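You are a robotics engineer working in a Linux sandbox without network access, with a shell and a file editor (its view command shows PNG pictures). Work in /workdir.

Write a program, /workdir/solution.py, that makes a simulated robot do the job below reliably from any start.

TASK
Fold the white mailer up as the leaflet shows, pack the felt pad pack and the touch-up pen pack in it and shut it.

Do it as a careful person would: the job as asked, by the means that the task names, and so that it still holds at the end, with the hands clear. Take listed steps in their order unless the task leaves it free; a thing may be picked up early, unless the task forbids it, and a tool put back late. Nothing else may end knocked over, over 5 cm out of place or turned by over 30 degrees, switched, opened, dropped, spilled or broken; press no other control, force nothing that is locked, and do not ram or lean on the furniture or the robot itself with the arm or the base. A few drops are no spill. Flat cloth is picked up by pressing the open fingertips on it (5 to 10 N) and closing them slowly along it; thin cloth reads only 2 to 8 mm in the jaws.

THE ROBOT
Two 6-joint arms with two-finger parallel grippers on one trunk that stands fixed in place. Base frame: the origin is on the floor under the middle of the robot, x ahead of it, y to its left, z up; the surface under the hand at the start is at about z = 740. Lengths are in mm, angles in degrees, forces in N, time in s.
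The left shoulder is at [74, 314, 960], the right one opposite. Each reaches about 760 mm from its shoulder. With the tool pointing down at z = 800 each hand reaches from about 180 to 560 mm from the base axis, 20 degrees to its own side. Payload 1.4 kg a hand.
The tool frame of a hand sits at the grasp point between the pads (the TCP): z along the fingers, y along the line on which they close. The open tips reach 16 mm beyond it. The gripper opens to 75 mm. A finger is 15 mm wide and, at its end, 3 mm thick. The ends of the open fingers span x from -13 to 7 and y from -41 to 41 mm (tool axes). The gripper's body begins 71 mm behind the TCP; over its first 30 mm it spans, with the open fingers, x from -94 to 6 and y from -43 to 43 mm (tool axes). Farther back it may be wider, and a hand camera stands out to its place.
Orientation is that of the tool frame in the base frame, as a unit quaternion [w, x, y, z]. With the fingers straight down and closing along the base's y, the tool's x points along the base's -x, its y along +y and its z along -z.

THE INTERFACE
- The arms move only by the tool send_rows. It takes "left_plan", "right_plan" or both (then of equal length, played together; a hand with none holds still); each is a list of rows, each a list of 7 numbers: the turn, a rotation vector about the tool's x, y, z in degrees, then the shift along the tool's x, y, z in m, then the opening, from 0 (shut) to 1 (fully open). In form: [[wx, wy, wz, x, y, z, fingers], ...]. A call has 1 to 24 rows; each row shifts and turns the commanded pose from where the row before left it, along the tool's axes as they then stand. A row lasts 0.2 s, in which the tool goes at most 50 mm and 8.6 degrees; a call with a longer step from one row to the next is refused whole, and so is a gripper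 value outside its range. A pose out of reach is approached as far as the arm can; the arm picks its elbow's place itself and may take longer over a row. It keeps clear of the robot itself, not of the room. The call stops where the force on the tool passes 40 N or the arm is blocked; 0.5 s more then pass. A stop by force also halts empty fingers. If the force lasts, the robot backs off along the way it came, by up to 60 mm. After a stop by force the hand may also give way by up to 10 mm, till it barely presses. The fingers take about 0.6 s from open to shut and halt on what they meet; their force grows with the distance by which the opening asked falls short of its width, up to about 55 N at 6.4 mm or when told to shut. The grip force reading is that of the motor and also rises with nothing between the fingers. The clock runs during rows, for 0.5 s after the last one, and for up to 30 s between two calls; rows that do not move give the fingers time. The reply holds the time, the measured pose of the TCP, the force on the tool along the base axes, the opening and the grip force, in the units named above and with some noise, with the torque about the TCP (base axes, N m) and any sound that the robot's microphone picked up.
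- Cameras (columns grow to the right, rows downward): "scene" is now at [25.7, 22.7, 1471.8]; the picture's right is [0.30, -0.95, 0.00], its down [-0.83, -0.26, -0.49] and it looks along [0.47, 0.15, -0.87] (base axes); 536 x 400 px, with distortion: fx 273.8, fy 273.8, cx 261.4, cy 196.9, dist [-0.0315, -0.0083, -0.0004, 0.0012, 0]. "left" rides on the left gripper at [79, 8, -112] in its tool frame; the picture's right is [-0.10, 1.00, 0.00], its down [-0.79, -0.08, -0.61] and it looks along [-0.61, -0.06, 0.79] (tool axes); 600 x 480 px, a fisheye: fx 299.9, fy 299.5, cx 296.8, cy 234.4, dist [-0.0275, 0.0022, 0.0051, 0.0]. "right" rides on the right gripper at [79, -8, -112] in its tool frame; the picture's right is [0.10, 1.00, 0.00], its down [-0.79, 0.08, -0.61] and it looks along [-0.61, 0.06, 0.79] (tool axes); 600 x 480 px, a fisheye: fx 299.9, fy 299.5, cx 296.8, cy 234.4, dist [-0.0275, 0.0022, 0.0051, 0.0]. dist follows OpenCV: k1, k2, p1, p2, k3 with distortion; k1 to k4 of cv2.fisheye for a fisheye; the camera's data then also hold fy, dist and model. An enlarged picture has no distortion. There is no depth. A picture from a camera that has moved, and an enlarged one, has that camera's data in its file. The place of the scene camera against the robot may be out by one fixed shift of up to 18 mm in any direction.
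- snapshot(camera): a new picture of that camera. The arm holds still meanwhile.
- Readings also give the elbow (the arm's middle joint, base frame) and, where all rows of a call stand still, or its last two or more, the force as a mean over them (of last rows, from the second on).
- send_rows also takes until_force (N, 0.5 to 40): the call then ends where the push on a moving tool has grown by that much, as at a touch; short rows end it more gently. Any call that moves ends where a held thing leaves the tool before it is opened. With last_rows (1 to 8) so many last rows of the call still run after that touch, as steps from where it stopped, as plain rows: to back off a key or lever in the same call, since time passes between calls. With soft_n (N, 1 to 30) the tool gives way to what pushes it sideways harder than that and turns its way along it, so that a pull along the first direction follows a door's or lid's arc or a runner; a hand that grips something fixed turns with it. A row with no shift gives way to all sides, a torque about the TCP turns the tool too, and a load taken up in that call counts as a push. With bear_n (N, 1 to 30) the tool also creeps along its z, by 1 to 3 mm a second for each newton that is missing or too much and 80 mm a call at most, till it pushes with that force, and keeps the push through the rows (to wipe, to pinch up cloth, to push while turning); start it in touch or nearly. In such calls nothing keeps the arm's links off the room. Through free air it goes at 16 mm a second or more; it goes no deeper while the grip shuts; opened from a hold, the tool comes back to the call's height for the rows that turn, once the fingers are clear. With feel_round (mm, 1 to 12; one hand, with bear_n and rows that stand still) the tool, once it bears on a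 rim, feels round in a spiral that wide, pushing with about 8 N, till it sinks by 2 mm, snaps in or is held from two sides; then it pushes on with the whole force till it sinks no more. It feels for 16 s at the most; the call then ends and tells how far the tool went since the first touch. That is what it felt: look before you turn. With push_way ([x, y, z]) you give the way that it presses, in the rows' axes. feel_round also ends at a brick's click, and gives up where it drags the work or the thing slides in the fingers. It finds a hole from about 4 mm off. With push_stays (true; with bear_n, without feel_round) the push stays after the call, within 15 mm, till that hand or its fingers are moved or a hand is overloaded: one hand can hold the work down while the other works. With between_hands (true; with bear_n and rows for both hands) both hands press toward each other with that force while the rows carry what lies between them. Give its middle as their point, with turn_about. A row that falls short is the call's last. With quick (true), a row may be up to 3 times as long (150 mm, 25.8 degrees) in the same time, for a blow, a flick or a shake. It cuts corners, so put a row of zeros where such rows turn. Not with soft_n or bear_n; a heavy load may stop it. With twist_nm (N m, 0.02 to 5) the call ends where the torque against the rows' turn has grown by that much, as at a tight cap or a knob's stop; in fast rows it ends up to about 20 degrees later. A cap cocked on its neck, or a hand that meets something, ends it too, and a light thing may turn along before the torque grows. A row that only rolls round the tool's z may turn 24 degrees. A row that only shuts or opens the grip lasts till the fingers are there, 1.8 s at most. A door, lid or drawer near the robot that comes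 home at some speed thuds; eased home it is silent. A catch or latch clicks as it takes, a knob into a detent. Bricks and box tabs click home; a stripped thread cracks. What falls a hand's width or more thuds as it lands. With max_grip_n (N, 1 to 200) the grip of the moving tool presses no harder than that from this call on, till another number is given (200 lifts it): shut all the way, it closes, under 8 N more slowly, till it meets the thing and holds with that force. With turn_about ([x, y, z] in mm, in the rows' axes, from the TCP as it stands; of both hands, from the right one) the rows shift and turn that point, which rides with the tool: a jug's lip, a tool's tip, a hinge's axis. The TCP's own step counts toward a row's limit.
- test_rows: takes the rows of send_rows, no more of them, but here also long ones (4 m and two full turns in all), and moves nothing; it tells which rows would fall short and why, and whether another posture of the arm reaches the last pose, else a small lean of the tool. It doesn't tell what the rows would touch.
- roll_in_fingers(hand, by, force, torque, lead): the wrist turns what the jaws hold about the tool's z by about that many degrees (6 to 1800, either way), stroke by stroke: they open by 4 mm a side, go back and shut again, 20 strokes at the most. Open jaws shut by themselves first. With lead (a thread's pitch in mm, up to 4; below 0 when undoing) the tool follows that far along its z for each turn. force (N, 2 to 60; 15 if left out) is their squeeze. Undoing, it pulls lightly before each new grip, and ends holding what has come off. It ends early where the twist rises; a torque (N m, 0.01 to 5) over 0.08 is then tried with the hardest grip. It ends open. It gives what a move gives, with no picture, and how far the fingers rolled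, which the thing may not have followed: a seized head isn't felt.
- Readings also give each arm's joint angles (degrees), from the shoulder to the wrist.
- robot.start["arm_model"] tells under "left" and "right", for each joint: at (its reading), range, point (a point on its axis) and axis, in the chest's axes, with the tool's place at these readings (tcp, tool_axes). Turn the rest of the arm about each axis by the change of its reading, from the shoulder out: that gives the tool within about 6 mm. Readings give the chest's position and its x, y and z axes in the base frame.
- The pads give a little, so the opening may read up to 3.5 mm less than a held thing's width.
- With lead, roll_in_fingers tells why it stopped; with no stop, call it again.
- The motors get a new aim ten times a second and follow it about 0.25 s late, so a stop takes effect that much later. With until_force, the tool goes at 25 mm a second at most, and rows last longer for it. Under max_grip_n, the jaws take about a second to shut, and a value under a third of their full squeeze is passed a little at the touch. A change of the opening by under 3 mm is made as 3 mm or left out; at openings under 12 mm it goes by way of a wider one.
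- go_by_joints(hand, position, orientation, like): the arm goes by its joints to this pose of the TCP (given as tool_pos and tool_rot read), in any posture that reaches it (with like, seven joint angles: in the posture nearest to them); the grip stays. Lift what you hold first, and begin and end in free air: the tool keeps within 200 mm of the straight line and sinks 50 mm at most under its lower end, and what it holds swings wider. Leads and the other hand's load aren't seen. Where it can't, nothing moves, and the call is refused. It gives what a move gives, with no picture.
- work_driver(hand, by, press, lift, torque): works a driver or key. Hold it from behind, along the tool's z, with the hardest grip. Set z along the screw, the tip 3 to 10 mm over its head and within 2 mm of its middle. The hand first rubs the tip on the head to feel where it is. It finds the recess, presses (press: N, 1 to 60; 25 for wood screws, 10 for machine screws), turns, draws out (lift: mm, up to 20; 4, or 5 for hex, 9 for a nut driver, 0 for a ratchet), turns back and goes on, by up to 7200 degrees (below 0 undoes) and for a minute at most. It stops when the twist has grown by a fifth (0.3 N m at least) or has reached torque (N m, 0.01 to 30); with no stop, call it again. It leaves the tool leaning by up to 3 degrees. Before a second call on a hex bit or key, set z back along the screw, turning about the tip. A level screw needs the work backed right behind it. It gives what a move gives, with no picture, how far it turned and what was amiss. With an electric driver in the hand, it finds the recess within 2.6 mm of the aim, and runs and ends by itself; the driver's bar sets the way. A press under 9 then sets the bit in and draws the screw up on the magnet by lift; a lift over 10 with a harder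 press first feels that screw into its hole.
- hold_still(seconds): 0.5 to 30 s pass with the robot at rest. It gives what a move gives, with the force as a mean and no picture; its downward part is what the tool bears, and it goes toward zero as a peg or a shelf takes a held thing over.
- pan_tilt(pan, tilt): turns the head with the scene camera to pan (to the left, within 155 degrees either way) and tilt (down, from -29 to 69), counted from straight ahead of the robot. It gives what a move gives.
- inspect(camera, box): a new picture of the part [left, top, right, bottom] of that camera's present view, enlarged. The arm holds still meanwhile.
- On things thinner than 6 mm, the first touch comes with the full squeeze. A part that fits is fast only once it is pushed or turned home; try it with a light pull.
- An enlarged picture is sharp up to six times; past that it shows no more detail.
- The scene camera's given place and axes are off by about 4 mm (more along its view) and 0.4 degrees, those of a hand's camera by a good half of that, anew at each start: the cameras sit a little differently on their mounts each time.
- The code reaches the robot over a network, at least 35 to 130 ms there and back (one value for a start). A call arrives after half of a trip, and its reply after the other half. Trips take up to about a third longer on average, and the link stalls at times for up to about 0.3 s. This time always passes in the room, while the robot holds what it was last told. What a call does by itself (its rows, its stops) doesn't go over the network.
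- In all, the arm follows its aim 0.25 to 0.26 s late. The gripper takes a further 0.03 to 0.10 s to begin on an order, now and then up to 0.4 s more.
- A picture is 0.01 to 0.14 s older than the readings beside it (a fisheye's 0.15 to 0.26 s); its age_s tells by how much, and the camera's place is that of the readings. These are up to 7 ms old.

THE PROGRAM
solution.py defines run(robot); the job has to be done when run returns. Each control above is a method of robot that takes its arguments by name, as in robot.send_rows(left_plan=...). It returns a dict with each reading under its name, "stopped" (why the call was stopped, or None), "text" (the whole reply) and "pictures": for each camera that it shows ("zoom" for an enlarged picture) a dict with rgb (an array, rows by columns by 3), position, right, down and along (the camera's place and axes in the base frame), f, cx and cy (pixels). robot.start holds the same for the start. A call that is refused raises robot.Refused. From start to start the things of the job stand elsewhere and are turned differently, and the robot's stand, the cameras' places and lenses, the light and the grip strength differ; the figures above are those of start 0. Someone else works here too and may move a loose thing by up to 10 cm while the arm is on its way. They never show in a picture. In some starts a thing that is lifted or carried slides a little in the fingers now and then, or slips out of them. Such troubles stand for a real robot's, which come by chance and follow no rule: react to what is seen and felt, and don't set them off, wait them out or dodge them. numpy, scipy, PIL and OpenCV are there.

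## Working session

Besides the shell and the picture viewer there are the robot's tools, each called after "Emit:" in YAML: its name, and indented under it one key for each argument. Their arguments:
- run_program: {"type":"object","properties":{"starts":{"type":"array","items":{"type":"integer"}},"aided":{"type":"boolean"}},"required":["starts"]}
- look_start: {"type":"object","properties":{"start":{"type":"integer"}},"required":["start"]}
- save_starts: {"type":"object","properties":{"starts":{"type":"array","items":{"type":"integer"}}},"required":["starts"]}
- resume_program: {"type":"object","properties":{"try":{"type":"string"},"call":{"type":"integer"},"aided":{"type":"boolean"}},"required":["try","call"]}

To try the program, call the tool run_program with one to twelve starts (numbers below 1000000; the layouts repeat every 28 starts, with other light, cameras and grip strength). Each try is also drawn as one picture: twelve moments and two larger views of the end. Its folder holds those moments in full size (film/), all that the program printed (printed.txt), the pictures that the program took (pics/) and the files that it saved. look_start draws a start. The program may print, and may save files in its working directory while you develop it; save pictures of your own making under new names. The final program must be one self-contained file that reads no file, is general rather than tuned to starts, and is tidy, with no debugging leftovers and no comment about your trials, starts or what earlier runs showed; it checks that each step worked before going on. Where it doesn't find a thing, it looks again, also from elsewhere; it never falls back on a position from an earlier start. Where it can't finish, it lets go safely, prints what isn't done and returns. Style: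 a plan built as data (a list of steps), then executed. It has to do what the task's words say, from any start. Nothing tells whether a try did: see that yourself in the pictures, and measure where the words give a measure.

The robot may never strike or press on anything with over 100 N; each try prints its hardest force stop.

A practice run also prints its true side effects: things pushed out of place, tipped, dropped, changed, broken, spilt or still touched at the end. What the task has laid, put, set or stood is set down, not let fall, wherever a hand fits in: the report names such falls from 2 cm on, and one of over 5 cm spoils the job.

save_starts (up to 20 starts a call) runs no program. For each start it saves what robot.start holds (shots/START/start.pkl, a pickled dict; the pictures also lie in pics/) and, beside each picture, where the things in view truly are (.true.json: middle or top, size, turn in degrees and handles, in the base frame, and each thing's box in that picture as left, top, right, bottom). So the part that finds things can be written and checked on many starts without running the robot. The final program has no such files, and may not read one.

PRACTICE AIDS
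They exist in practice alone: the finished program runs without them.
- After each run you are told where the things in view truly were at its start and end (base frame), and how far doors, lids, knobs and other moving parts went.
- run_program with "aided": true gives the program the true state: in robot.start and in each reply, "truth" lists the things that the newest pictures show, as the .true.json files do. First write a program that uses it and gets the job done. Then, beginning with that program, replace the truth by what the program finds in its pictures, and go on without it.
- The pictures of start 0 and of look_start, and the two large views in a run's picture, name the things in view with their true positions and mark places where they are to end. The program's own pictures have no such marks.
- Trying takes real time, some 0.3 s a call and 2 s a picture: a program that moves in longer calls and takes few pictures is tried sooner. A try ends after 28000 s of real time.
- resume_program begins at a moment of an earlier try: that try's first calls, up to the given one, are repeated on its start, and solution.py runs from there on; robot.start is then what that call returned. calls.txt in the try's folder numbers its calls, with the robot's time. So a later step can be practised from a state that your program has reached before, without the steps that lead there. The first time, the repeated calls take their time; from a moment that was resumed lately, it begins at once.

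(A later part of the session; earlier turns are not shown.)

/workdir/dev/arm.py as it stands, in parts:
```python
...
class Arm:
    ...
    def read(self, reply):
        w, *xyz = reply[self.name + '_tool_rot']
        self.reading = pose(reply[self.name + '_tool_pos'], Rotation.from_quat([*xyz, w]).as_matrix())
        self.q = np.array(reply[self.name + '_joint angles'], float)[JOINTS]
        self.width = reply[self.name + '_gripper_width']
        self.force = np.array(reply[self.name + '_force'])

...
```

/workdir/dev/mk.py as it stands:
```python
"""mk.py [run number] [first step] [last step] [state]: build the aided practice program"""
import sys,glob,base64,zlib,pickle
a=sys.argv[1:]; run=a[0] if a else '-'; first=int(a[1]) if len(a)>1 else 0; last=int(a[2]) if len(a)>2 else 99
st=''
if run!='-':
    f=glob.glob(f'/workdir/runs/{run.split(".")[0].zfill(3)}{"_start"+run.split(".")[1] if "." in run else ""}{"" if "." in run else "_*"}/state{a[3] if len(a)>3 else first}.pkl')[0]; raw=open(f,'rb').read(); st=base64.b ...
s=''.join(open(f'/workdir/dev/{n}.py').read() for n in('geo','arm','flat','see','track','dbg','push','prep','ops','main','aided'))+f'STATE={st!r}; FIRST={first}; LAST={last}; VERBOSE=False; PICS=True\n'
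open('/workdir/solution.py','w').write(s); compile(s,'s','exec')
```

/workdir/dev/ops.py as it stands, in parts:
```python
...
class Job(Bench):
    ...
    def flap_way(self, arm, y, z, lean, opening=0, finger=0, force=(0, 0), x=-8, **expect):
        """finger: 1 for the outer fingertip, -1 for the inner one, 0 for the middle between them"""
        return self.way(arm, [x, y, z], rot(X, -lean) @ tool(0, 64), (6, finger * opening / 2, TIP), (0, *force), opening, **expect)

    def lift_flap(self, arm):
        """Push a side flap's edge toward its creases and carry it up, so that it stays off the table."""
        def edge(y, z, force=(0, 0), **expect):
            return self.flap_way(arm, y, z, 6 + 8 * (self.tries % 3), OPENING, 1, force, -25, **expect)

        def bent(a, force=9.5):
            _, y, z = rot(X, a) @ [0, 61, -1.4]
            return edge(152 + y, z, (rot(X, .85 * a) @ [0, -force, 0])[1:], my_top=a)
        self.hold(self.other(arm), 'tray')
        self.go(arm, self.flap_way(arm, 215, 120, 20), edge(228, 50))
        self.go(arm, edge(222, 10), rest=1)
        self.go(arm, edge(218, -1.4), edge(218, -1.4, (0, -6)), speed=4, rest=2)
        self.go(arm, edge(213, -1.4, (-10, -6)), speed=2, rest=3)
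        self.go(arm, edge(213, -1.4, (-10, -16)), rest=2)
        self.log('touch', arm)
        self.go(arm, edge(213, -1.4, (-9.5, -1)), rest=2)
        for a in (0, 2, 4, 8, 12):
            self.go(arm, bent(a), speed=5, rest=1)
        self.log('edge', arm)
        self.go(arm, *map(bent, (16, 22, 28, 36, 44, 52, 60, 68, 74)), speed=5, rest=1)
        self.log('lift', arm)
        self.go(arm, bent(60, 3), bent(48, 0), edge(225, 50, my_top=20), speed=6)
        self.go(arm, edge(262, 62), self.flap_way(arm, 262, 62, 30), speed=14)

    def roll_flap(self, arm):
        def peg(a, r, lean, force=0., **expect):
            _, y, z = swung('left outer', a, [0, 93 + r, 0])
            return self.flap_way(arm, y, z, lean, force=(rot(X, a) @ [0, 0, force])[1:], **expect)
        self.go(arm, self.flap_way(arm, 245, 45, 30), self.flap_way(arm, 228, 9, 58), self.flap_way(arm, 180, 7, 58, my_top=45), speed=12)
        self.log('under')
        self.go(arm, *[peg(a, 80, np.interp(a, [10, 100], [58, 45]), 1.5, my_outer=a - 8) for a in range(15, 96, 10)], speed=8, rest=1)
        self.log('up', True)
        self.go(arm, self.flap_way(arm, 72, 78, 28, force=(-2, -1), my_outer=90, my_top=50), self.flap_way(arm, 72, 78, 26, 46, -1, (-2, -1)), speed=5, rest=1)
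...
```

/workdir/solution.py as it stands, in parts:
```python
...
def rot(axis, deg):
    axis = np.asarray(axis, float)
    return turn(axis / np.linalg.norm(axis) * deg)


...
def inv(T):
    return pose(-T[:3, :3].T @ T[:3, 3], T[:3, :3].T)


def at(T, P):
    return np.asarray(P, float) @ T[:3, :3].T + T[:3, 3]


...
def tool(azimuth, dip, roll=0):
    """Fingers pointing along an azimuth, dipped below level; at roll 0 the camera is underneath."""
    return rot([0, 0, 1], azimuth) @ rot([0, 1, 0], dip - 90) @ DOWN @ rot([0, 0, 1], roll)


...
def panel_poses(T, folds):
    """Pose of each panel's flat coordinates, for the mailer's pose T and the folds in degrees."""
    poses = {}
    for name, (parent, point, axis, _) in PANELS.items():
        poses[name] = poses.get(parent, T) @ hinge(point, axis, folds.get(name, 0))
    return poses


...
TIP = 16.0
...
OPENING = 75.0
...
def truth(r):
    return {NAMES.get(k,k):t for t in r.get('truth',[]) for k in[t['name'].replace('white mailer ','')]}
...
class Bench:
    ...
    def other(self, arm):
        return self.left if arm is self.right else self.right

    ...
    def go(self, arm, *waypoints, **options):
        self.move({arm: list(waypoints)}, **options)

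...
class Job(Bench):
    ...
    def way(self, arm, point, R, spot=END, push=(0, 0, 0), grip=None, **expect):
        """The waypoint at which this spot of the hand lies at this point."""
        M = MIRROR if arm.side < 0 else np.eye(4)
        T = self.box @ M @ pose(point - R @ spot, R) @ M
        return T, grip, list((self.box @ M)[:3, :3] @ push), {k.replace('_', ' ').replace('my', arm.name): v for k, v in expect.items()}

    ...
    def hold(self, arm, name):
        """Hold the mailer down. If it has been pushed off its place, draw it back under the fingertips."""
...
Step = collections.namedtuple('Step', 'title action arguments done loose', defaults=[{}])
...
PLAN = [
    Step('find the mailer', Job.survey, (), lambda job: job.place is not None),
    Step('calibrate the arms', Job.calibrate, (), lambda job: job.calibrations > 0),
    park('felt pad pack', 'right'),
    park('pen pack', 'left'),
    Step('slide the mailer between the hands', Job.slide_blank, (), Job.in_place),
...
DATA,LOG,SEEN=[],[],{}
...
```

```bash
cd /workdir; for d in runs/08[0-9]_* runs/09[0-3]_*; do [ -f $d/log.txt ] && echo "$d $(grep -o 'lift the [a-z]* flap try [0-9]' $d/log.txt | sed 's/lift the \(.\).*try /\1/' | tr '\n' ' ')"; done | grep -v ' $^' | awk 'NF>1'; cat dev/arm.py
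```

```text
runs/083_start0 r0 r1 l0 
runs/083_start1 r0 l0 
runs/083_start3 r0 r1 l0 l1 l2 l3 
runs/086_start3 l0 l1 l2 
runs/088_start5 r0 l0 
runs/088_start6 r0 l0 
runs/088_start7 r0 r1 r2 r3 r4 r5 
runs/091_start4 r0 r1 
runs/092_start2 r0 l0 
runs/092_start7 r0 r1 l0 
runs/092_start8 r0 l0 
runs/092_start9 r0 r1 l0 
runs/093_start10 r0 l0 
runs/093_start12 r0 l0 
runs/093_start13 r0 r1 r2 r3 l0 


# ---------------------------------------------------------------- the arms
JOINTS = [0, 1, 3, 4, 5, 6]
TIP = 16.0
END = (0, 0, TIP)
OPENING = 75.0


class Trouble(Exception):
    """A step did not work."""


class Arm:
    """One arm: its joints, what was last commanded, and how its true pose differs from its readings."""
    # Joint offsets, sag per N m, and the shift of the arm's foot: expected values and spreads.
    USUAL = np.array([0, 0, 0, 0, 0, 0, .08, .5, 1, 0, 0, 0])
    SPREAD = np.array([1.5, 2.5, 3, 4, 3, 3, .1, .3, .7, 9, 9, 7])
    STIFFNESS = np.array([4, 6, 3.7, .3, .28, .15])  # N m per degree
    astray = False

    def __init__(self, name, start):
        model = start['arm_model'][name]
        self.name, self.side = name, 1 if name == 'left' else -1
        self.chest = pose(start['chest position'])
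        self.zero, self.range, self.points, self.axes = (
            np.array(model[key], float)[JOINTS] for key in ('at', 'range', 'point', 'axis'))
        self.axes = unit(self.axes)
        self.home = pose(model['tcp'], Rotation.from_matrix(np.array(model['tool_axes']).T).as_matrix())
        self.errors = self.USUAL.copy()
        self.sightings = []
        self.read(start)
        self.local_q, self.local = self.q, np.zeros(6)
        self.mount = inv(self.reading) @ camera_pose(start['pictures'][name])
        self.grip, self.astray = self.width, False
        self.let_be()

    def let_be(self):
        self.command, self.command_q, self.goal_q, self.push = self.reading, self.q, self.q, np.zeros(3)

    def read(self, reply):
        w, *xyz = reply[self.name + '_tool_rot']
        self.reading = pose(reply[self.name + '_tool_pos'], Rotation.from_quat([*xyz, w]).as_matrix())
        self.q = np.array(reply[self.name + '_joint angles'], float)[JOINTS]
        self.width = reply[self.name + '_gripper_width']
        self.force = np.array(reply[self.name + '_force'])

    def chain(self, q):
        """Tool pose, and each joint's axis and point, at the joint angles q."""
        T, axes, points = self.chest, [], []
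        for angle, point, axis in zip(q - self.zero, self.points, self.axes):
            axes.append(T[:3, :3] @ axis)
            points.append(at(T, point))
            T = T @ hinge(point, axis, angle)
        return T @ self.home, np.array(axes), np.array(points)

    def true_chain(self, q, errors=None):
        near = np.exp(-np.sum(((q - self.local_q) / [25, 25, 40, 40, 40, 70]) ** 2)) if errors is None else 0
        errors = self.errors if errors is None else errors
        T, axes, points = self.chain(q)
        centres = np.r_[(points[1:4] + points[2:5]) / 2, points[5:], [at(T, [-44, 0, -85])]]
        weights = np.array([11.8, 8.8, 4.4, 3.9, 6.9])
        q = q + errors[:6]
        for j in (1, 2, 3):
            lever = weights[j - 1:] @ (centres[j - 1:] - points[j]) / 1000
            q[j] += errors[5 + j] * (lever[0] * axes[j, 1] - lever[1] * axes[j, 0])
        T, axes, points = self.chain(q)
        return nudge(pose(errors[9:]) @ T, self.local * near), axes, points + errors[9:]

    def truly(self, q, reading, errors=None):
        return self.true_chain(q, errors)[0] @ inv(self.chain(q)[0]) @ reading

    @property
    def now(self):
        return self.truly(self.q, self.reading)

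    @property
    def goal(self):
        return self.true_chain(self.goal_q)[0]

    def give(self, q, push):
        """How far the soft joints must be commanded beyond q for the fingertips to exert this force."""
        T, axes, points = self.chain(q)
        return np.cross(axes, at(T, [0, 0, TIP]) - points) @ push / 1000 / self.STIFFNESS

    def solve(self, T, q):
        """Joint readings near q that put the tool truly at T, and by how much (mm and degrees) they miss it.
        At the end of its reach the hand leans, rather than that the fingertips fall short."""
        low, high = self.range[:, 0] + [2, 2, 24, 2, 8, 2], self.range[:, 1] - 2
        for _ in range(25):
            here, axes, points = self.true_chain(q)
            d, w = at(T, END) - at(here, END), gap(here, T)[1]
            J, free = np.r_[np.radians(np.cross(axes, at(here, END) - points)).T, axes.T * .5], np.ones(6, bool)
            for _ in range(2):
                step = np.linalg.solve((J * free).T @ (J * free) + .005 * np.eye(6), (J * free).T @ np.r_[d, w * .5])
                free &= np.where(step < 0, q > low, q < high)
            if np.abs(step).max() < .01:
                break
            q = np.clip(q + step * min(1, 20 / np.abs(step).max()), low, high)
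        return q, np.linalg.norm(np.r_[d, w])

    def postures(self, poses):
        """Joint readings that take the tool through these poses, as far as they are within reach."""
        q, miss = self.solve(poses[0], np.array([10., 40, 100, 0, 80, 0]))
        if miss > .5:
            q = np.r_[q[:5], -.8 * q[5]]
        for T in poses:
            q, miss = self.solve(T, q)
            if miss > .5:
                return
            yield q

    def margin(self, q):
        """Degrees to the nearest stop of a joint, or to a stretched elbow."""
        return (np.abs(self.range - q[:, None]).min(1) - [0, 0, 15, 0, 0, 0]).min()

    def learn(self, camera, weight=1.0):
        """Take in where the hand's camera truly stood at the present readings."""
        self.sightings.append((self.q, self.reading, camera @ inv(self.mount), weight))

        def misfit(x):
            rows = [(x - self.USUAL) / self.SPREAD]
            for q, reading, seen, w in self.sightings:
                d, t = gap(self.truly(q, reading, x), seen)
                rows.append(np.r_[d / .9, t / .3] * w)
            return np.concatenate(rows)
        self.errors = least_squares(misfit, self.errors, x_scale=self.SPREAD, loss='soft_l1', f_scale=2,
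                                    max_nfev=6).x
        self.local_q = self.q
        self.local = .8 * np.concatenate(gap(self.truly(self.q, self.reading, self.errors), self.sightings[-1][2]))


class Rig:
    """Both arms, moved along waypoints given as true poses."""

    def __init__(self, robot):
        self.robot = robot
        self.arms = {name: Arm(name, robot.start) for name in HANDS}
        self.left, self.right = self.arms['left'], self.arms['right']
        self.reply, self.heard = robot.start, set()

    def call(self, control, **arguments):
        self.reply = getattr(self.robot, control)(**arguments)
        self.heard.update(re.findall(r'\w+', self.reply.get('heard', '')))
        if 'left_tool_pos' in self.reply:
            for arm in self.arms.values():
                arm.read(self.reply)
        return self.reply

    def note(self, *_):
        pass

    def move(self, paths, speed=20.0, spin=6.0, rest=0, **options):
        """paths: for each moving arm a list of waypoints. A waypoint is a pose, an opening in mm, a force in N
        (as a list) that the fingertips are to exert, a tuple of these, or None."""
        track = {arm: [(arm.goal, arm.grip, arm.push)] for arm in paths}
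        for k in range(max(map(len, paths.values()))):
            ends, n = {}, 1
            for arm, path in paths.items():
                T, grip, push = before = track[arm][-1]
                item = path[k] if k < len(path) else None
                for part in item if isinstance(item, tuple) else (item,):
                    if isinstance(part, np.ndarray):
                        T = part
                    elif isinstance(part, list):
                        push = np.array(part, float)
                    elif isinstance(part, (int, float)):
                        grip = part
                ends[arm] = T, grip, push
                d, w = gap(before[0], T)
                n = max(n, np.linalg.norm(d) / speed, np.linalg.norm(w) / spin, abs(grip - before[1]) / 25,
                        np.linalg.norm(push - before[2]) / 5)
            n = int(np.ceil(n - 1e-3))
            self.note(paths, k, n)
            for arm in paths:
                (A, a, f), (B, b, g) = track[arm][-1], ends[arm]
                track[arm] += [(blend(A, B, t), a + (b - a) * t, f + (g - f) * t) for t in np.arange(1, n + 1) / n]
        plans = {}
        for arm, steps in track.items():
            q, plans[arm] = arm.goal_q, []
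            for T, grip, push in steps[1:] + steps[-1:] * rest:
                q, miss = arm.solve(T, q)
                if miss > 16:
                    raise Trouble(f'the {arm.name} arm does not reach {T[:3, 3].round()} (joints {q.round()})')
                self.strain = max(getattr(self, 'strain', 0), miss)
                plans[arm].append((q, grip, push))
        return self.play(plans, **options)

    def travel(self, routes, **options):
        """Go through free air by the joints, which never runs into their stops.
        routes: for each moving arm a list of joint readings."""
        plans = {}
        for arm, route in routes.items():
            corners = np.array([arm.goal_q, *route])
            rows = np.r_[0, np.abs(np.diff(corners, axis=0) / [3, 3, 3.5, 5, 5, 6]).max(1).cumsum()]
            plans[arm] = corners, rows
        n = int(max(rows[-1] for _, rows in plans.values())) + 1
        self.note({}, 0, n)
        stopped = self.play({arm: [(np.array(along(rows[-1] * k / n, rows, *corners.T)), arm.grip, np.zeros(3))
                                   for k in range(1, n + 1)] for arm, (corners, rows) in plans.items()}, **options)
        for arm in routes:
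            self.anchor(arm)
        return stopped

    def settle(self):
        """Wait till the arms are at rest."""
        for _ in range(4):
            before = {arm: arm.q for arm in self.arms.values()}
            if all(np.abs(arm.goal_q - q).max() < 1.5 for arm, q in before.items()):
                return
            self.call('hold_still', seconds=.6)
            if all(np.abs(arm.q - q).max() < .15 for arm, q in before.items()):
                return

    def dwell(self, seconds):
        self.call('hold_still', seconds=min(seconds, 30))

    def snapshot(self, arm):
        self.settle()
        return self.call('snapshot', camera=arm.name)['pictures'][arm.name]

    def play(self, plans, carrying=False, **options):
        """Send lists of (joint readings, opening, force), one row each. Tells why it stopped, if it did."""
        while any(plans.values()):
            rows = {}
            for arm, plan in plans.items():
                rows[arm.name + '_plan'] = []
                for arm.goal_q, arm.grip, arm.push in plan[:24]:
                    arm.command_q = arm.goal_q + arm.give(arm.goal_q, arm.push)
                    T = arm.chain(arm.command_q)[0]
                    d, w = gap(arm.command, T)
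                    T = blend(arm.command, T, 1 / max(1, np.linalg.norm(d) / 49, np.linalg.norm(w) / 8.5))
                    step, arm.command = inv(arm.command) @ T, T
                    row = [*turn_of(step[:3, :3]), *step[:3, 3] / 1000, np.clip(arm.grip / OPENING, 0, 1)]
                    rows[arm.name + '_plan'].append([float(v) for v in row])
            aims = {arm: arm.command for arm in self.arms.values()}
            reply, done = self.call('send_rows', **rows, **options), 24
            stopped = reply['stopped']
            for arm in self.arms.values():
                short = next((reply[key] for key in reply if key.startswith(arm.name + ' hand out of reach')), None)
                if reply['stopped'] or short:
                    arm.let_be()
                    arm.astray = True
                if short and np.linalg.norm(gap(arm.reading, aims[arm])[0]) > 20:
                    stopped = short
            if stopped:
                if carrying or 'left the tool' not in stopped:
                    return stopped
                done = min(int(re.search(r'row (\d+)', stopped).group(1)), min(map(len, plans.values())) - 1)
            plans = {arm: plan[done:] for arm, plan in plans.items()}
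        return None

    def anchor(self, arm):
        """After a stop or a row that fell short the commanded pose is not known exactly; in free air, name it anew."""
        if arm.astray:
            x, y, z, w = Rotation.from_matrix(arm.command[:3, :3]).as_quat()
            self.call('go_by_joints', hand=arm.name, position=arm.command[:3, 3].tolist(), orientation=[w, x, y, z],
                      like=np.insert(arm.q, 2, 0).tolist())
            arm.astray = False
```

```bash
cd /workdir; cat dev/exp.py; cat dev/dbg.py; cat dev/geo.py | sed -n 1,204p
```

```text
def experiment(self):
    arm=self.right; holder=self.left
    self.unpress(arm); self.press(holder, -10, 140, tool(-68, 50), 14); self.log('held',True); end=1
    self.go(arm, self.way(arm, [end * 85, 185, 75], tool(-75, 45, 20), grip=0), self.ear_way(arm, end, -35, 70, ear=-12), self.ear_way(arm, end, -35, ear=-12)); self.log('at',True)
    for a in range(-20,181,25):
        self.go(arm, self.ear_way(arm, end, a, force=1.5), speed=8); self.log(f'{a} {arm.force}',True)
Job.experiment=experiment; PLAN[FIRST]=('experiment',); LAST=FIRST+1; VERBOSE=True


import pickle, time, base64, zlib
np.set_printoptions(precision=1, suppress=True, linewidth=170)
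NAMES={'front wall':'front','back wall':'back','lid':'lid','tuck flap':'tuck',**{s+a:s+b for s in('left ','right ') for a,b in(('front ear','front ear'),('back ear','back ear'),('lid wing','wing'),('outer wall','outer'),('wall top','top'),('inner wall','inner'))}}
def truth(r):
    return {NAMES.get(k,k):t for t in r.get('truth',[]) for k in[t['name'].replace('white mailer ','')]}
def true_box(r,old=None):
    th=truth(r)
    if 'white mailer' not in th: return old
    m=th['white mailer']; nm={'front':(-51.5,0),'back':(51.5,0),'left outer':(0,93),'right outer':(0,-93)}
    A=[(v,th[k]['pivot'][:2]) for k,v in nm.items() if k in th]+[((0,0),m['centre'][:2])]
    x=least_squares(lambda x:np.r_[np.ravel([at(pose([x[0],x[1],0],rot([0,0,1],x[2])),[*a,0])[:2]-b for a,b in A]),x[2]-m['yaw']-90],[*m['centre'][:2],m['yaw']+90]).x
    return pose([*x[:2],741.4],rot([0,0,1],x[2]))
def fine(r):
    th=truth(r); m=th.get('white mailer',{})
    return ' '.join(f"{''.join(w[0] for w in k.split()) if ' ' in k else k}={t['now']:.0f}" for k,t in sorted(th.items()) if 'now' in t and abs(t['now'])>1.5)+(f" @{m['centre'][0]:.0f},{m['centre'][1]:.0f},{m['centre'][2]:.0f} y{m['yaw']+90:.0f} t{m['tilt']}" if m else '')
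import collections
import contextlib
import heapq
import itertools
import re
import numpy as np
import cv2
from scipy.ndimage import map_coordinates
from scipy.optimize import least_squares, nnls
from scipy.spatial.transform import Rotation

HANDS = ('left', 'right')
X, Y, Z = np.eye(3)
DOWN = np.diag([-1., 1., -1.])


# ---------------------------------------------------------------- geometry
def rot(axis, deg):
    axis = np.asarray(axis, float)
    return turn(axis / np.linalg.norm(axis) * deg)


def turn(vec):
    """Rotation matrix of a rotation vector in degrees."""
    return cv2.Rodrigues(np.radians(np.asarray(vec, float)))[0]


def turn_of(R):
    return np.degrees(Rotation.from_matrix(R).as_rotvec())


def pose(p=(0, 0, 0), R=None):
    T = np.eye(4)
    T[:3, 3] = p
    if R is not None:
        T[:3, :3] = R
    return T


def inv(T):
    return pose(-T[:3, :3].T @ T[:3, 3], T[:3, :3].T)


def at(T, P):
    return np.asarray(P, float) @ T[:3, :3].T + T[:3, 3]


def hinge(point, axis, deg):
    R = rot(axis, deg)
    return pose(point - R @ point, R)


def unit(v):
    v = np.asarray(v, float)
    return v / (np.linalg.norm(v, axis=-1, keepdims=True) + 1e-12)


def wrap(deg):
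    return (deg + 180) % 360 - 180


def along(t, keys, *values):
    """Each list of values, interpolated at t."""
    return [np.interp(t, keys, v) for v in values]


def gap(A, B):
    """Shift (mm) and turn (degrees), in base axes, that lead from pose A to pose B."""
    return B[:3, 3] - A[:3, 3], turn_of(B[:3, :3] @ A[:3, :3].T)


def blend(A, B, t):
    d, w = gap(A, B)
    return pose(A[:3, 3] + d * t, turn(w * t) @ A[:3, :3])


def nudge(T, v):
    """Pose T shifted by v[:3] and turned about its own origin by v[3:], in base axes."""
    return pose(T[:3, 3] + v[:3], turn(v[3:]) @ T[:3, :3])


def tool(azimuth, dip, roll=0):
    """Fingers pointing along an azimuth, dipped below level; at roll 0 the camera is underneath."""
    return rot([0, 0, 1], azimuth) @ rot([0, 1, 0], dip - 90) @ DOWN @ rot([0, 0, 1], roll)


# ---------------------------------------------------------------- the mailer
# Its frame lies in the middle of the floor panel: x toward the lid, y to the left, z up.
CARD = 3.0


def mailer_panels():
    """name: (parent, point on the crease, crease axis, outline of the flat panel)"""
    def both(half):
        return half + [(x, -y) for x, y in half[::-1]]
    ear = [(54.5, 89.5), (54.5, 133), (58, 136.6), (91.5, 136.6), (106, 111.5), (107.2, 89.5)]
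    wing = [(112, 81), (113.3, 90), (116.5, 98), (122.8, 107), (135, 118), (153.5, 130.3), (184.5, 130.3),
            (202, 81)]
    inner = [(48.7, 158), (46, 212.9), (9.5, 212.9), (8, 215.7)]
    panels = {
        'floor': ('table', (51.5, 0), (0, 1), both([(-51.5, 93), (51.5, 93)])),
        'front': ('floor', (-51.5, 0), (0, 1), both([(-98.4, 0), (-99.9, 5.5), (-103.9, 9.5), (-109.4, 11),
                                                     (-109.4, 90.1), (-51.5, 90.1)])[:-1]),
        'back': ('table', (51.5, 0), (0, -1), both([(51.5, 90.1), (109.5, 90.1)])),
        'lid': ('back', (109.5, 0), (0, -1), both([(109.5, 82.4), (208.4, 82.4)])),
        'tuck': ('lid', (208.4, 0), (0, -1), both([(208.4, 77.1), (238, 77.1), (246, 75.5), (253.5, 71),
                                                   (258.2, 63.5), (259.8, 55)])),
    }
    for side, s in (('left ', 1), ('right ', -1)):
        for name, parent, y, outline in (
                ('front ear', 'front', 89.5, [(-x, y) for x, y in ear]),
                ('back ear', 'back', 89.5, ear),
                ('wing', 'lid', 81, wing),
                ('outer', 'floor', 93, [(-53, 93), (-53, 151), (53, 151), (53, 93)]),
                ('top', side + 'outer', 151, [(-49, 151), (-48.7, 158), (48.7, 158), (49, 151)]),
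                ('inner', side + 'top', 158, inner + [(-x, y) for x, y in inner[::-1]])):
            panels[side + name] = (parent, (0, s * y), (s, 0), [(u, s * v) for u, v in outline])
    out = {}
    for name, (parent, point, axis, outline) in panels.items():
        outline = np.array(outline, float)
        if cv2.contourArea(outline.astype('f4'), True) < 0:
            outline = outline[::-1]
        out[name] = (parent, np.array([*point, 0.]), np.array([*axis, 0.]), outline)
    return out


PANELS = mailer_panels()


def panel_poses(T, folds):
    """Pose of each panel's flat coordinates, for the mailer's pose T and the folds in degrees."""
    poses = {}
    for name, (parent, point, axis, _) in PANELS.items():
        poses[name] = poses.get(parent, T) @ hinge(point, axis, folds.get(name, 0))
    return poses


def edge_samples(step=4.0):
    """Points along the cut edges: (panel, place in the flat blank, outward normal)."""
    samples = []
    loops = [(name, p[3]) for name, p in PANELS.items()]
    loops += [('floor', np.array([(-10.8, y - 2.2), (-10.8, y + 2.2), (10.8, y + 2.2), (10.8, y - 2.2)]))
              for y in (-86.2, 86.2)]
    for k, (name, loop) in enumerate(loops):
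        for a, b in zip(loop, np.roll(loop, -1, 0)):
            length = np.linalg.norm(b - a)
            if length < 4:
                continue
            normal = np.array([b[1] - a[1], a[0] - b[0]]) / length
            n = max(1, round(length / step))
            for t in (np.arange(n) + .5) / n:
                p = a + (b - a) * t
                joined = k < len(PANELS) and any(
                    cv2.pointPolygonTest(other[3].astype('f4'), tuple(p + normal * .7), False) >= 0
                    for other in PANELS.values())
                if not joined:
                    samples.append((list(PANELS).index(name), (*p, 0), (*normal, 0)))
    return [np.array(column) for column in zip(*samples)]


EDGE_PANEL, EDGE_POINT, EDGE_NORMAL = edge_samples()


# ---------------------------------------------------------------- cameras
def camera_pose(pic):
    return pose(pic['position'], Rotation.from_matrix(np.c_[pic['right'], pic['down'], pic['along']]).as_matrix())


def project(pic, C, P):
    """Pixels of base points P in a picture whose camera stands at pose C."""
    x, y, z = np.moveaxis(at(inv(C), P), -1, 0)
    if pic.get('model') == 'fisheye':
        r = np.hypot(x, y) + 1e-9
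        t = np.arctan2(r, z)
        k = pic['dist']
        g = t * (1 + k[0] * t ** 2 + k[1] * t ** 4 + k[2] * t ** 6 + k[3] * t ** 8) / r
        x, y = x * g, y * g
    else:
        z = np.maximum(z, 1)
        x, y = x / z, y / z
        if 'dist' in pic:
            k1, k2, p1, p2, k3 = pic['dist']
            r2 = np.minimum(x * x + y * y, 2.5)
            g = 1 + k1 * r2 + k2 * r2 ** 2 + k3 * r2 ** 3
            x, y = x * g + 2 * p1 * x * y + p2 * (r2 + 2 * x * x), y * g + p1 * (r2 + 2 * y * y) + 2 * p2 * x * y
    return np.stack([x * pic['f'] + pic['cx'], y * pic.get('fy', pic['f']) + pic['cy']], -1)


def rays(pic, C, uv):
    """Unit directions, in base axes, of the pixels uv."""
    uv = np.asarray(uv, float).reshape(-1, 1, 2)
    K = np.array([[pic['f'], 0, pic['cx']], [0, pic.get('fy', pic['f']), pic['cy']], [0, 0, 1]])
    undo = cv2.fisheye.undistortPoints if pic.get('model') == 'fisheye' else cv2.undistortPoints
    xy = undo(uv, K, np.array(pic.get('dist', [0.] * 5), float))[:, 0]
    return unit(np.c_[xy, np.ones(len(xy))]) @ C[:3, :3].T


def on_level(pic, C, uv, z):
    d = rays(pic, C, uv)
    return C[:3, 3] + d * ((z - C[2, 3]) / d[:, 2:])


def sample(image, uv):
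    return map_coordinates(image, [uv[..., 1], uv[..., 0]], order=1, mode='nearest')
```

```bash
cd /workdir; cat > dev/exp.py <<'E'

def experiment(self):
    arm=self.right
    def true_edge():
        th=truth(self.rig.reply); f={k:th[k]['now'] if k in th else 0 for k in('right outer','right top','right inner')}
        P=at(panel_poses(np.eye(4),f)['right inner'],[0,-213,0]); return P,list(f.values())
    self.hold(self.other(arm), 'tray')
    for lean,dip,force,angles in VARIANTS:
        R=rot(X,-lean)@tool(0,dip)
        def edge(y,z,force=(0,0)): return self.way(arm,[-25,y,z],R,(6,OPENING/2,TIP),(0,*force),OPENING)
        def bent(a):
            _, y, z = rot(X, a) @ [0, 61, -1.4]
            return edge(152 + y, z, (rot(X, .85 * a) @ [0, -force, 0])[1:])
        self.go(arm, edge(228, 50))
        self.go(arm, edge(222, 10), rest=1)
        self.go(arm, edge(218, -1.4), edge(218, -1.4, (0, -6)), speed=4, rest=2)
        self.go(arm, edge(213, -1.4, (-10, -6)), speed=2, rest=3)
        self.go(arm, edge(213, -1.4, (-10, -16)), rest=2)
        tip=lambda: at(inv(self.box)@arm.now,[6,-arm.width/2,TIP])
        t0=tip(); o=[f'V {lean} {dip} {force} t0 {t0} e {true_edge()[0][2]:.1f}']
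        self.go(arm, edge(213, -1.4, (-force, -1)), rest=2)
        for a in angles:
            self.go(arm, bent(a), speed=5, rest=1)
            P,f=true_edge(); d=tip()-t0
            o.append(f'  a{a} tip {d} edge {P[2]:.1f} over {P[2]-d[2]:.1f} {np.array(f)} F{arm.force[1:].round()}')
        self.go(arm, edge(213,3,(-3,0)), edge(222,4), edge(228,50), speed=6)
        LOG.extend(o)
VARIANTS=[(6,64,9.5,(0,4,8,12,12,12,12)),(-4,64,9.5,(0,4,8,12,12,12,12)),(6,80,9.5,(0,4,8,12,12,12,12)),(6,64,13,(0,4,8,12,12,12,12)),(6,64,9.5,(0,4,8,12,14,16,18,20,22,25,28,32))]
PLAN[FIRST]=Step('exp',experiment,(),lambda job: job.tries>0); LAST=FIRST+1
E
python dev/mk.py 93.13 18 19; cat dev/exp.py >> solution.py
```

```text
093_start13 call 265
```

Emit:
resume_program:
  try: "093_start13"
  call: 265
  aided: true

```text
start 13: the program ran to its end; ended at 801 s after 78 calls; force stops 0; side effects: ck box is still touched; picture: runs/099_start13/film.png
truly, at the start (base frame, mm): white mailer middle [454.0, 77.0, 741.0], turned -79.0 degrees; felt pad pack middle [354.0, -207.0, 748.0], turned 121.0 degrees; white mailer inside top [458.0, 77.0, 743.0], turned -79.0 degrees; touch-up pen pack middle [402.0, 353.0, 748.0], turned -169.0 degrees; white mailer right front ear middle [397.0, -49.0, 741.0], turned to -0.0 degrees (shut 90.0, open 0.0); white mailer front wall middle [375.0, 62.0, 741.0], turned to 0.0 degrees (shut 90.0, open 0.0); white mailer left front ear middle [355.0, 172.0, 741.0], turned to -0.0 degrees (shut 90.0, open 0.0); white mailer left inner wall middle [419.0, 260.0, 741.0], turned to -0.0 degrees (shut 90.0, open 0.0); white mailer left wall top middle [424.0, 229.0, 741.0], turned to -0.0 degrees (shut 90.0, open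 0.0); white mailer right outer wall middle [477.0, -44.0, 741.0], turned to -0.0 degrees (shut 90.0, open 0.0); white mailer left outer wall middle [431.0, 197.0, 741.0], turned to -0.0 degrees (shut 90.0, open 0.0); white mailer right wall top middle [483.0, -75.0, 741.0], turned to -0.0 degrees (shut 90.0, open 0.0); white mailer right inner wall middle [489.0, -106.0, 741.0], turned to -0.0 degrees (shut 90.0, open 0.0); white mailer left back ear middle [510.0, 202.0, 741.0], turned to 0.0 degrees (shut 90.0, open 0.0); white mailer right back ear middle [553.0, -19.0, 741.0], turned to 0.0 degrees (shut 90.0, open 0.0); white mailer back wall middle [533.0, 92.0, 741.0], turned to -0.0 degrees (shut 90.0, open 0.0)
truly, at the end (base frame, mm): white mailer middle [431.0, 122.0, 741.0], turned -89.0 degrees; felt pad pack middle [400.0, -278.0, 748.0], turned 121.0 degrees; white mailer inside top [435.0, 122.0, 743.0], turned -89.0 degrees; touch-up pen pack middle [404.0, 497.0, 748.0], turned -167.0 degrees; white mailer front wall middle [378.0, 121.0, 770.0], turned to 86.1 degrees (shut 90.0, open 0.0); white mailer left front ear middle [399.0, 211.0, 771.0], turned to 90.3 degrees (shut 90.0, open 0.0); white mailer left back ear middle [462.0, 212.0, 771.0], turned to 90.8 degrees (shut 90.0, open 0.0); white mailer back wall middle [486.0, 123.0, 771.0], turned to 84.3 degrees (shut 90.0, open 0.0); white mailer right inner wall middle [435.0, -64.0, 744.0], turned to 1.2 degrees (shut 90.0, open 0.0); white mailer right wall top middle [434.0, -33.0, 742.0], turned to 1.1 degrees (shut 90.0, open 0.0); white mailer left outer wall middle [429.0, 244.0, 742.0], turned to 0.6 degrees (shut 90.0, open 0.0); white mailer right outer wall middle [434.0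, 0.0, 742.0], turned to 0.5 degrees (shut 90.0, open 0.0); white mailer right front ear middle [402.0, 34.0, 771.0], turned to 96.5 degrees (shut 90.0, open 0.0); white mailer lid middle [493.0, 123.0, 849.0], turned to 0.7 degrees (shut 90.0, open 0.0); white mailer left wall top middle [429.0, 277.0, 742.0], turned to -0.0 degrees (shut 90.0, open 0.0); white mailer right back ear middle [465.0, 35.0, 771.0], turned to 96.5 degrees (shut 90.0, open 0.0)
truly, parts that move: white mailer right front ear turns from 90 (shut) to 0 (open) degrees: -0 at the start, -0 to 96.6 on the way, 96.5 at the end; white mailer front wall turns from 90 (shut) to 0 (open) degrees: 0 at the start, 0 to 86.1 on the way, 86.1 at the end; white mailer left front ear turns from 90 (shut) to 0 (open) degrees: -0 at the start, -0 to 90.3 on the way, 90.3 at the end; white mailer left inner wall turns from 90 (shut) to 0 (open) degrees: -0 at the start, -0 to -0 on the way, 0 at the end; white mailer left wall top turns from 90 (shut) to 0 (open) degrees: -0 at the start, -0 to -0 on the way, -0 at the end; white mailer right outer wall turns from 90 (shut) to 0 (open) degrees: -0 at the start, -0 to 6.4 on the way, 0.5 at the end; white mailer left outer wall turns from 90 (shut) to 0 (open) degrees: -0 at the start, -0 to 0.8 on the way, 0.6 at the end; white mailer right wall top turns from 90 (shut) to 0 (open) degrees: -0 at the start, -0.3 to 11.3 on the way, 1.1 at the end
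end call 343 looks off: 0 back=88 front=86 rfe=97 rbe=96 lbe=91 lfe=90
```

```bash
cd /workdir; cat runs/099_start13/log.txt
```

```text
== exp try 0 (18) call 265
  267 held: back=88 front=86 lbe=91 lfe=90 rbe=96 rfe=97 @431,120,741 y0 t0 | l[-12  24   0]w0
  268 look [438.7 107.4] 0.5 q0.90 front=86 back=88
V 6 64 9.5 t0 [ -32.1 -208.8   -3.2] e -0.0
  a0 tip [1.9 1.6 4.4] edge 2.5 over -1.9 [ 1.2 -0.3  0.3] F[-7. -1.]
  a4 tip [2.  1.6 7.1] edge 5.0 over -2.1 [2.1 0.3 0.3] F[-5. -1.]
  a8 tip [ 1.6  1.8 10.6] edge 8.7 over -1.9 [2.6 1.8 1.4] F[-5. -1.]
  a12 tip [ 1.7  2.5 14.3] edge 12.5 over -1.8 [2.6 3.6 3.3] F[-6. -0.]
  a12 tip [ 1.7  2.5 14.4] edge 12.5 over -1.9 [2.6 3.6 3.3] F[-7. -1.]
  a12 tip [ 1.7  2.5 14.4] edge 12.7 over -1.7 [2.6 3.7 3.4] F[-6. -1.]
  a12 tip [ 1.7  2.5 14.5] edge 12.7 over -1.8 [2.6 3.7 3.4] F[-6. -1.]
V -4 64 9.5 t0 [ -25.5 -192.4   -2.1] e 0.0
  a0 tip [7.4 9.7 3.2] edge 0.0 over -3.2 [ 0. -0.  0.] F[0. 1.]
  a4 tip [ 7.3 12.1  7.2] edge 0.0 over -7.2 [ 0. -0.  0.] F[ 1. -1.]
  a8 tip [ 7.7 12.8 10.9] edge 0.0 over -10.9 [ 0. -0.  0.] F[-0. -1.]
  a12 tip [ 6.4 14.2 14.6] edge 0.0 over -14.6 [ 0. -0.  0.] F[ 1. -1.]
  a12 tip [ 6.5 14.2 14.6] edge 0.0 over -14.6 [ 0. -0.  0.] F[ 0. -2.]
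  a12 tip [ 6.5 14.2 14.6] edge 0.0 over -14.6 [ 0. -0.  0.] F[ 0. -1.]
  a12 tip [ 6.5 14.2 14.7] edge 0.0 over -14.7 [ 0. -0.  0.] F[ 1. -0.]
V 6 80 9.5 t0 [ -29.1 -207.1   -3.1] e 0.0
  a0 tip [1.3 1.2 3.3] edge 1.9 over -1.4 [0.9 0.  0. ] F[-7. -3.]
  a4 tip [1.4 1.1 8.2] edge 6.8 over -1.4 [2.5 0.9 0.6] F[-4. -1.]
  a8 tip [ 1.4  1.5 12.7] edge 11.5 over -1.3 [2.8 2.9 2.6] F[-5. -1.]
  a12 tip [ 1.3  2.  16.6] edge 15.2 over -1.4 [3.4 4.2 3.8] F[-5. -1.]
  a12 tip [ 1.3  2.  16.7] edge 15.3 over -1.4 [3.4 4.2 3.9] F[-5. -1.]
  a12 tip [ 1.3  2.1 16.7] edge 15.3 over -1.4 [3.4 4.2 3.9] F[-6. -1.]
  a12 tip [ 1.3  2.1 16.8] edge 15.5 over -1.3 [3.4 4.3 4. ] F[-6.  0.]
V 6 64 13 t0 [ -31.7 -206.8   -3.3] e 2.5
  a0 tip [1.9 2.5 4.5] edge 5.0 over 0.5 [1.3 1.1 1.1] F[-10.  -1.]
  a4 tip [2.  2.5 7.9] edge 8.1 over 0.2 [2.2 1.9 1.5] F[-7.  0.]
  a8 tip [ 1.7  2.7 12.6] edge 12.9 over 0.4 [2.2 4.2 4. ] F[-8.  0.]
  a12 tip [ 1.6  3.4 14.7] edge 15.5 over 0.8 [2.1 5.6 5.4] F[-7.  0.]
  a12 tip [ 1.5  3.4 14.7] edge 15.5 over 0.8 [2.  5.7 5.5] F[-7.  0.]
  a12 tip [ 1.5  3.4 14.7] edge 15.5 over 0.8 [1.9 5.8 5.6] F[-7.  0.]
  a12 tip [ 1.5  3.4 14.7] edge 15.5 over 0.8 [1.8 5.9 5.7] F[-8. -0.]
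V 6 64 9.5 t0 [ -32.  -206.8   -3.2] e 3.7
  a0 tip [1.8 1.5 3.4] edge 5.4 over 2.0 [1.4 1.2 1.2] F[-5. -2.]
  a4 tip [1.9 1.5 6.9] edge 8.8 over 2.0 [2.7 1.7 1.4] F[-6. -0.]
  a8 tip [ 1.9  1.9 10.5] edge 12.3 over 1.8 [3.1 3.  2.7] F[-5. -1.]
  a12 tip [ 1.9  2.7 14.4] edge 16.2 over 1.9 [3.3 4.8 4.4] F[-6. -1.]
  a14 tip [ 2.   2.9 16.6] edge 18.6 over 2.0 [3.4 5.9 5.5] F[-6. -1.]
  a16 tip [ 1.8  3.4 19. ] edge 21.3 over 2.3 [4.3 6.3 5.9] F[-6.  0.]
  a18 tip [ 1.7  3.5 20.4] edge 22.5 over 2.1 [4.6 6.6 6.2] F[-5.  0.]
  a20 tip [ 1.5  3.9 22.3] edge 24.1 over 1.8 [4.7 7.4 6.9] F[-4.  0.]
  a22 tip [ 1.5  4.4 24.7] edge 26.9 over 2.2 [5.6 7.9 7.4] F[-6.  0.]
  a25 tip [ 1.5  5.1 26.5] edge 28.6 over 2.1 [5.8 8.6 8.1] F[-6.  0.]
  a28 tip [ 1.3  6.4 29.3] edge 31.3 over 1.9 [ 5.8 10.   9.5] F[-6. -0.]
  a32 tip [ 1.4  7.5 32.8] edge 34.8 over 2.0 [ 6.4 11.3 10.7] F[-4. -0.]
```

```bash
cd /workdir; cat /tmp/ed.py; python - <<'E'
import re
s=open('/workdir/dev/ops.py').read()
a=s.index('    def lift_flap(self, arm):'); b=s.index('    def roll_flap(self, arm):')
s=s[:a]+'''    def lift_flap(self, arm):
        """Push a side flap's edge toward its creases and carry it up, so that it stays off the table.
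        A first, short lift leaves room for the fingertip to get under the edge."""
        def edge(y, z, force=(0, 0), **expect):
            return self.flap_way(arm, y, z, lean, OPENING, 1, force, -25, **expect)

        def bent(a, force=9.5):
            _, y, z = rot(X, a) @ [0, 61, -1.4]
            return edge(152 + y, z, (rot(X, .85 * a) @ [0, -force, 0])[1:], my_top=a)
        self.hold(self.other(arm), 'tray')
        self.go(arm, self.flap_way(arm, 215, 120, 20))
        for lean, angles in ((6 + 4 * (self.tries % 3), (18, 24, 30, 30, 22, 14, 6)), (18, (18, 26, 34, 42, 50, 58, 66, 74))):
            self.go(arm, edge(228, 50 if lean < 18 else 12))
            self.go(arm, edge(222, 10), rest=1)
            self.go(arm, edge(218, -1.4), edge(218, -1.4, (0, -6)), speed=4, rest=2)
            self.go(arm, edge(213, -1.4, (-10, -8)), speed=2, rest=3)
            self.log('touch', arm)
            self.go(arm, edge(213, -1.4, (-9.5, -1)), rest=2)
            for a in (0, 4, 8, 12):
                self.go(arm, bent(a), speed=5, rest=1)
            self.log('edge', arm)
            self.go(arm, *map(bent, angles), speed=5, rest=1)
            self.log('lift', arm)
            self.go(arm, bent(.8 * angles[-1], 3), bent(.65 * angles[-1], 0), speed=6)
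        self.go(arm, edge(225, 50, my_top=20), speed=6)
        self.go(arm, edge(262, 62), self.flap_way(arm, 262, 62, 30), speed=14)

'''+s[b:]
open('/workdir/dev/ops.py','w').write(s)
E
python dev/mk.py 93.13 18 22
```

```text
def sub(f,a,b,n=1):
    p='/workdir/dev/'+f+'.py'; s=open(p).read(); assert s.count(a)>=1,(f,a); assert n==0 or s.count(a)==n,(f,a,s.count(a)); open(p,'w').write(s.replace(a,b))
093_start13 call 265
```

Emit:
resume_program:
  try: "093_start13"
  call: 265
  aided: true

```text
start 13: the program ran to its end; ended at 932 s after 124 calls; force stops 0; side effects: ck box is still touched; ck box front is still touched; picture: runs/100_start13/film.png
truly, at the start (base frame, mm): white mailer middle [454.0, 77.0, 741.0], turned -79.0 degrees; felt pad pack middle [354.0, -207.0, 748.0], turned 121.0 degrees; white mailer inside top [458.0, 77.0, 743.0], turned -79.0 degrees; touch-up pen pack middle [402.0, 353.0, 748.0], turned -169.0 degrees; white mailer right front ear middle [397.0, -49.0, 741.0], turned to -0.0 degrees (shut 90.0, open 0.0); white mailer front wall middle [375.0, 62.0, 741.0], turned to 0.0 degrees (shut 90.0, open 0.0); white mailer left front ear middle [355.0, 172.0, 741.0], turned to -0.0 degrees (shut 90.0, open 0.0); white mailer left inner wall middle [419.0, 260.0, 741.0], turned to -0.0 degrees (shut 90.0, open 0.0); white mailer left wall top middle [424.0, 229.0, 741.0], turned to -0.0 degrees (shut 90.0, open 0.0); white mailer right outer wall middle [477.0, -44.0, 741.0], turned to -0.0 degrees (shut 90.0, open 0.0); white mailer left outer wall middle [431.0, 197.0, 741.0], turned to -0.0 degrees (shut 90.0, open 0.0); white mailer right wall top middle [483.0, -75.0, 741.0], turned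 to -0.0 degrees (shut 90.0, open 0.0); white mailer right inner wall middle [489.0, -106.0, 741.0], turned to -0.0 degrees (shut 90.0, open 0.0); white mailer left back ear middle [510.0, 202.0, 741.0], turned to 0.0 degrees (shut 90.0, open 0.0); white mailer right back ear middle [553.0, -19.0, 741.0], turned to 0.0 degrees (shut 90.0, open 0.0); white mailer back wall middle [533.0, 92.0, 741.0], turned to -0.0 degrees (shut 90.0, open 0.0)
truly, at the end (base frame, mm): white mailer middle [430.0, 120.0, 741.0], turned -89.0 degrees; felt pad pack middle [400.0, -278.0, 748.0], turned 121.0 degrees; white mailer inside top [434.0, 120.0, 743.0], turned -89.0 degrees; touch-up pen pack middle [404.0, 497.0, 748.0], turned -167.0 degrees; white mailer front wall middle [378.0, 119.0, 770.0], turned to 88.4 degrees (shut 90.0, open 0.0); white mailer right inner wall middle [431.0, 33.0, 772.0], turned to 95.0 degrees (shut 90.0, open 0.0); white mailer right front ear middle [401.0, 29.0, 770.0], turned to 89.4 degrees (shut 90.0, open 0.0); white mailer right outer wall middle [431.0, 26.0, 771.0], turned to 89.5 degrees (shut 90.0, open 0.0); white mailer right back ear middle [461.0, 30.0, 769.0], turned to 89.4 degrees (shut 90.0, open 0.0); white mailer right wall top middle [431.0, 29.0, 800.0], turned to 84.2 degrees (shut 90.0, open 0.0); white mailer back wall middle [482.0, 120.0, 771.0], turned to 89.3 degrees (shut 90.0, open 0.0); white mailer lid middle [483.0, 120.0, 849.0], turned to 0.3 degrees (shut 90.0, open 0.0); white mailer left inner wall middle [430.0, 206.0, 772.0], turned to 99.0 degrees (shut 90.0, open 0.0); white mailer left front ear middle [400.0, 209.0, 770.0], turned to 89.4 degrees (shut 90.0, open 0.0); white mailer left outer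 wall middle [430.0, 213.0, 771.0], turned to 89.6 degrees (shut 90.0, open 0.0); white mailer right lid wing middle [484.0, 17.0, 850.0], turned to 0.2 degrees (shut 90.0, open 0.0)
truly, parts that move: white mailer right front ear turns from 90 (shut) to 0 (open) degrees: -0 at the start, -0 to 96.6 on the way, 89.4 at the end; white mailer front wall turns from 90 (shut) to 0 (open) degrees: 0 at the start, 0 to 88.4 on the way, 88.4 at the end; white mailer left front ear turns from 90 (shut) to 0 (open) degrees: -0 at the start, -0 to 90.7 on the way, 89.4 at the end; white mailer left inner wall turns from 90 (shut) to 0 (open) degrees: -0 at the start, -0 to 110.3 on the way, 99 at the end; white mailer left wall top turns from 90 (shut) to 0 (open) degrees: -0 at the start, -0 to 98.4 on the way, 80.2 at the end; white mailer right outer wall turns from 90 (shut) to 0 (open) degrees: -0 at the start, -0 to 90.7 on the way, 89.5 at the end; white mailer left outer wall turns from 90 (shut) to 0 (open) degrees: -0 at the start, -0 to 90.4 on the way, 89.6 at the end; white mailer right wall top turns from 90 (shut) to 0 (open) degrees: -0 at the start, -0.3 to 98.4 on the way, 84.2 at the end
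again 18
end call 389 looks off: 0 back=89 front=88 rfe=89 rbe=89 ro=90 lbe=91 rt=84 lo=90 ri=95 li=99 lfe=89 lt=98
```

```bash
cd /workdir; grep -E '==|touch|edge|lift|look' runs/100_start13/log.txt; python dev/mk.py 88.7 18 19;  python dev/mk.py 83.3 20 21
```

```text
== lift the right flap try 0 (18) call 265
  268 look [438.4 107.6] 0.1 q0.90 front=87 back=88 rt=3 ri=-4 ro=2
  273 touch tip [ -32.9 -207.7   -1.4] F[-1. -7.  0.]:  | r[ -28 -171    6]w75
  278 edge tip [ -32.1 -206.8   12.2] F[-0. -5. -0.]: ri=4 ro=2 rt=4 | r[ -27 -170   19]w75
  279 lift tip [ -32.3 -207.     7.6] F[-3. -9.  1.]:  | r[ -27 -170   15]w75
  284 touch tip [ -31.6 -207.8   -1.6] F[-1. -6.  3.]:  | r[ -26 -173   13]w75
  289 edge tip [ -31.  -206.3   12.7] F[-1. -5.  1.]: ri=5 ro=3 rt=5 | r[ -26 -172   27]w75
  290 lift tip [ -35.  -180.2   53.1] F[-2. -4.  1.]: rfe=96 ri=14 ro=15 rt=27 | r[ -30 -145   65]w75
  294 look [438.2 108.1] 0.1 q0.91 front=87 back=87 lid=2 rt=2 ro=5
== lift the right flap try 1 (18) call 294
  299 touch tip [ -33.1 -206.    -1.7] F[-0. -6.  1.]: rt=9 | r[ -28 -170    8]w75
  304 edge tip [ -31.  -202.1   13.5] F[-2. -5. -0.]: ri=6 rt=17 | r[ -26 -166   24]w75
  305 lift tip [ -23.7 -193.8   11.5] F[-2. -4.  2.]: ri=9 ro=3 rt=22 | r[ -18 -158   23]w75
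  310 touch tip [ -34.5 -202.3   -1. ] F[ 1. -3.  1.]: ri=2 rt=12 | r[ -29 -168   14]w75
  315 edge tip [ -26.  -191.4   17.5] F[-1. -2. -0.]: ri=6 ro=9 rt=17 @431,121,741 | r[ -21 -158   34]w75
  316 lift tip [ -35.6 -175.    52.8] F[ 0. -3.  0.]: ri=11 ro=22 rt=24 | r[ -30 -140   66]w75
  320 look [438.4 108.3] 0.3 q0.90 front=87 back=86 lid=3 rt=3 ro=10
== roll the right flap over try 0 (19) call 320
  339 look [438.  108.6] 0.1 q0.89 front=89 back=87 lid=3 ro=90 rt=81 ri=98
== lift the left flap try 0 (20) call 339
  345 look [437.8 108.7] 0.1 q0.92 front=89 back=88 lid=2
  350 touch tip [-26.7 210.9  -2.7] F[0. 9. 8.]:  | l[-22 174   4]w75
  355 edge tip [-26.  207.1   9.4] F[ 1.  7. -1.]: li=3 lo=3 lt=3 | l[-21 170  17]w75
  356 lift tip [-26.4 207.7   4.4] F[-0.  6.  1.]: li=4 lt=4 | l[-21 171  12]w75
  361 touch tip [-26.1 214.4  -2.9] F[-1. 10. 12.]:  | l[-21 179  11]w75
  366 edge tip [-25.6 207.    9.8] F[ 1.  6. -1.]: li=3 lt=3 @431,119,741 | l[-20 172  25]w75
  367 lift tip [-36.9 171.6  51.4] F[1. 3. 0.]: li=12 lo=28 lt=13 | l[-31 137  65]w75
  371 look [437.9 108.2] 0.1 q0.92 front=89 back=88 lt=9 li=-7 lo=8
== roll the left flap over try 0 (21) call 371
  389 look [437.8 107.3] 0.7 q0.92 lid=2 lo=90 lt=81 li=98
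083_start3 call 650Traceback (most recent call last):
  File "/workdir/dev/mk.py", line 6, in <module>
    f=glob.glob(f'/workdir/runs/{run.split(".")[0].zfill(3)}{"_start"+run.split(".")[1] if "." in run else ""}{"" if "." in run else "_*"}/state{a[3] if len(a)>3 else first}.pkl')[0]; raw=open(f,'rb').read(); st=base64.b64encode(zlib.compress(raw)).decode(); print(f.split('/')[-2],'call',pickle.loads(raw)['calls'])
      ~~~~~~~~~~~~~~~~~~~~~~~~~~~~~~~~~~~~~~~~~~~~~~~~~~~~~~~~~~~~~~~~~~~~~~~~~~~~~~~~~~~~~~~~~~~~~~~~~~~~~~~~~~~~~~~~~~~~~~~~~~~~~~~~~~~~~~~~~~~~~~~~~~~~~~~~~~~~~~~~~~~~~~~~~~~~~^^^
IndexError: list index out of range
```

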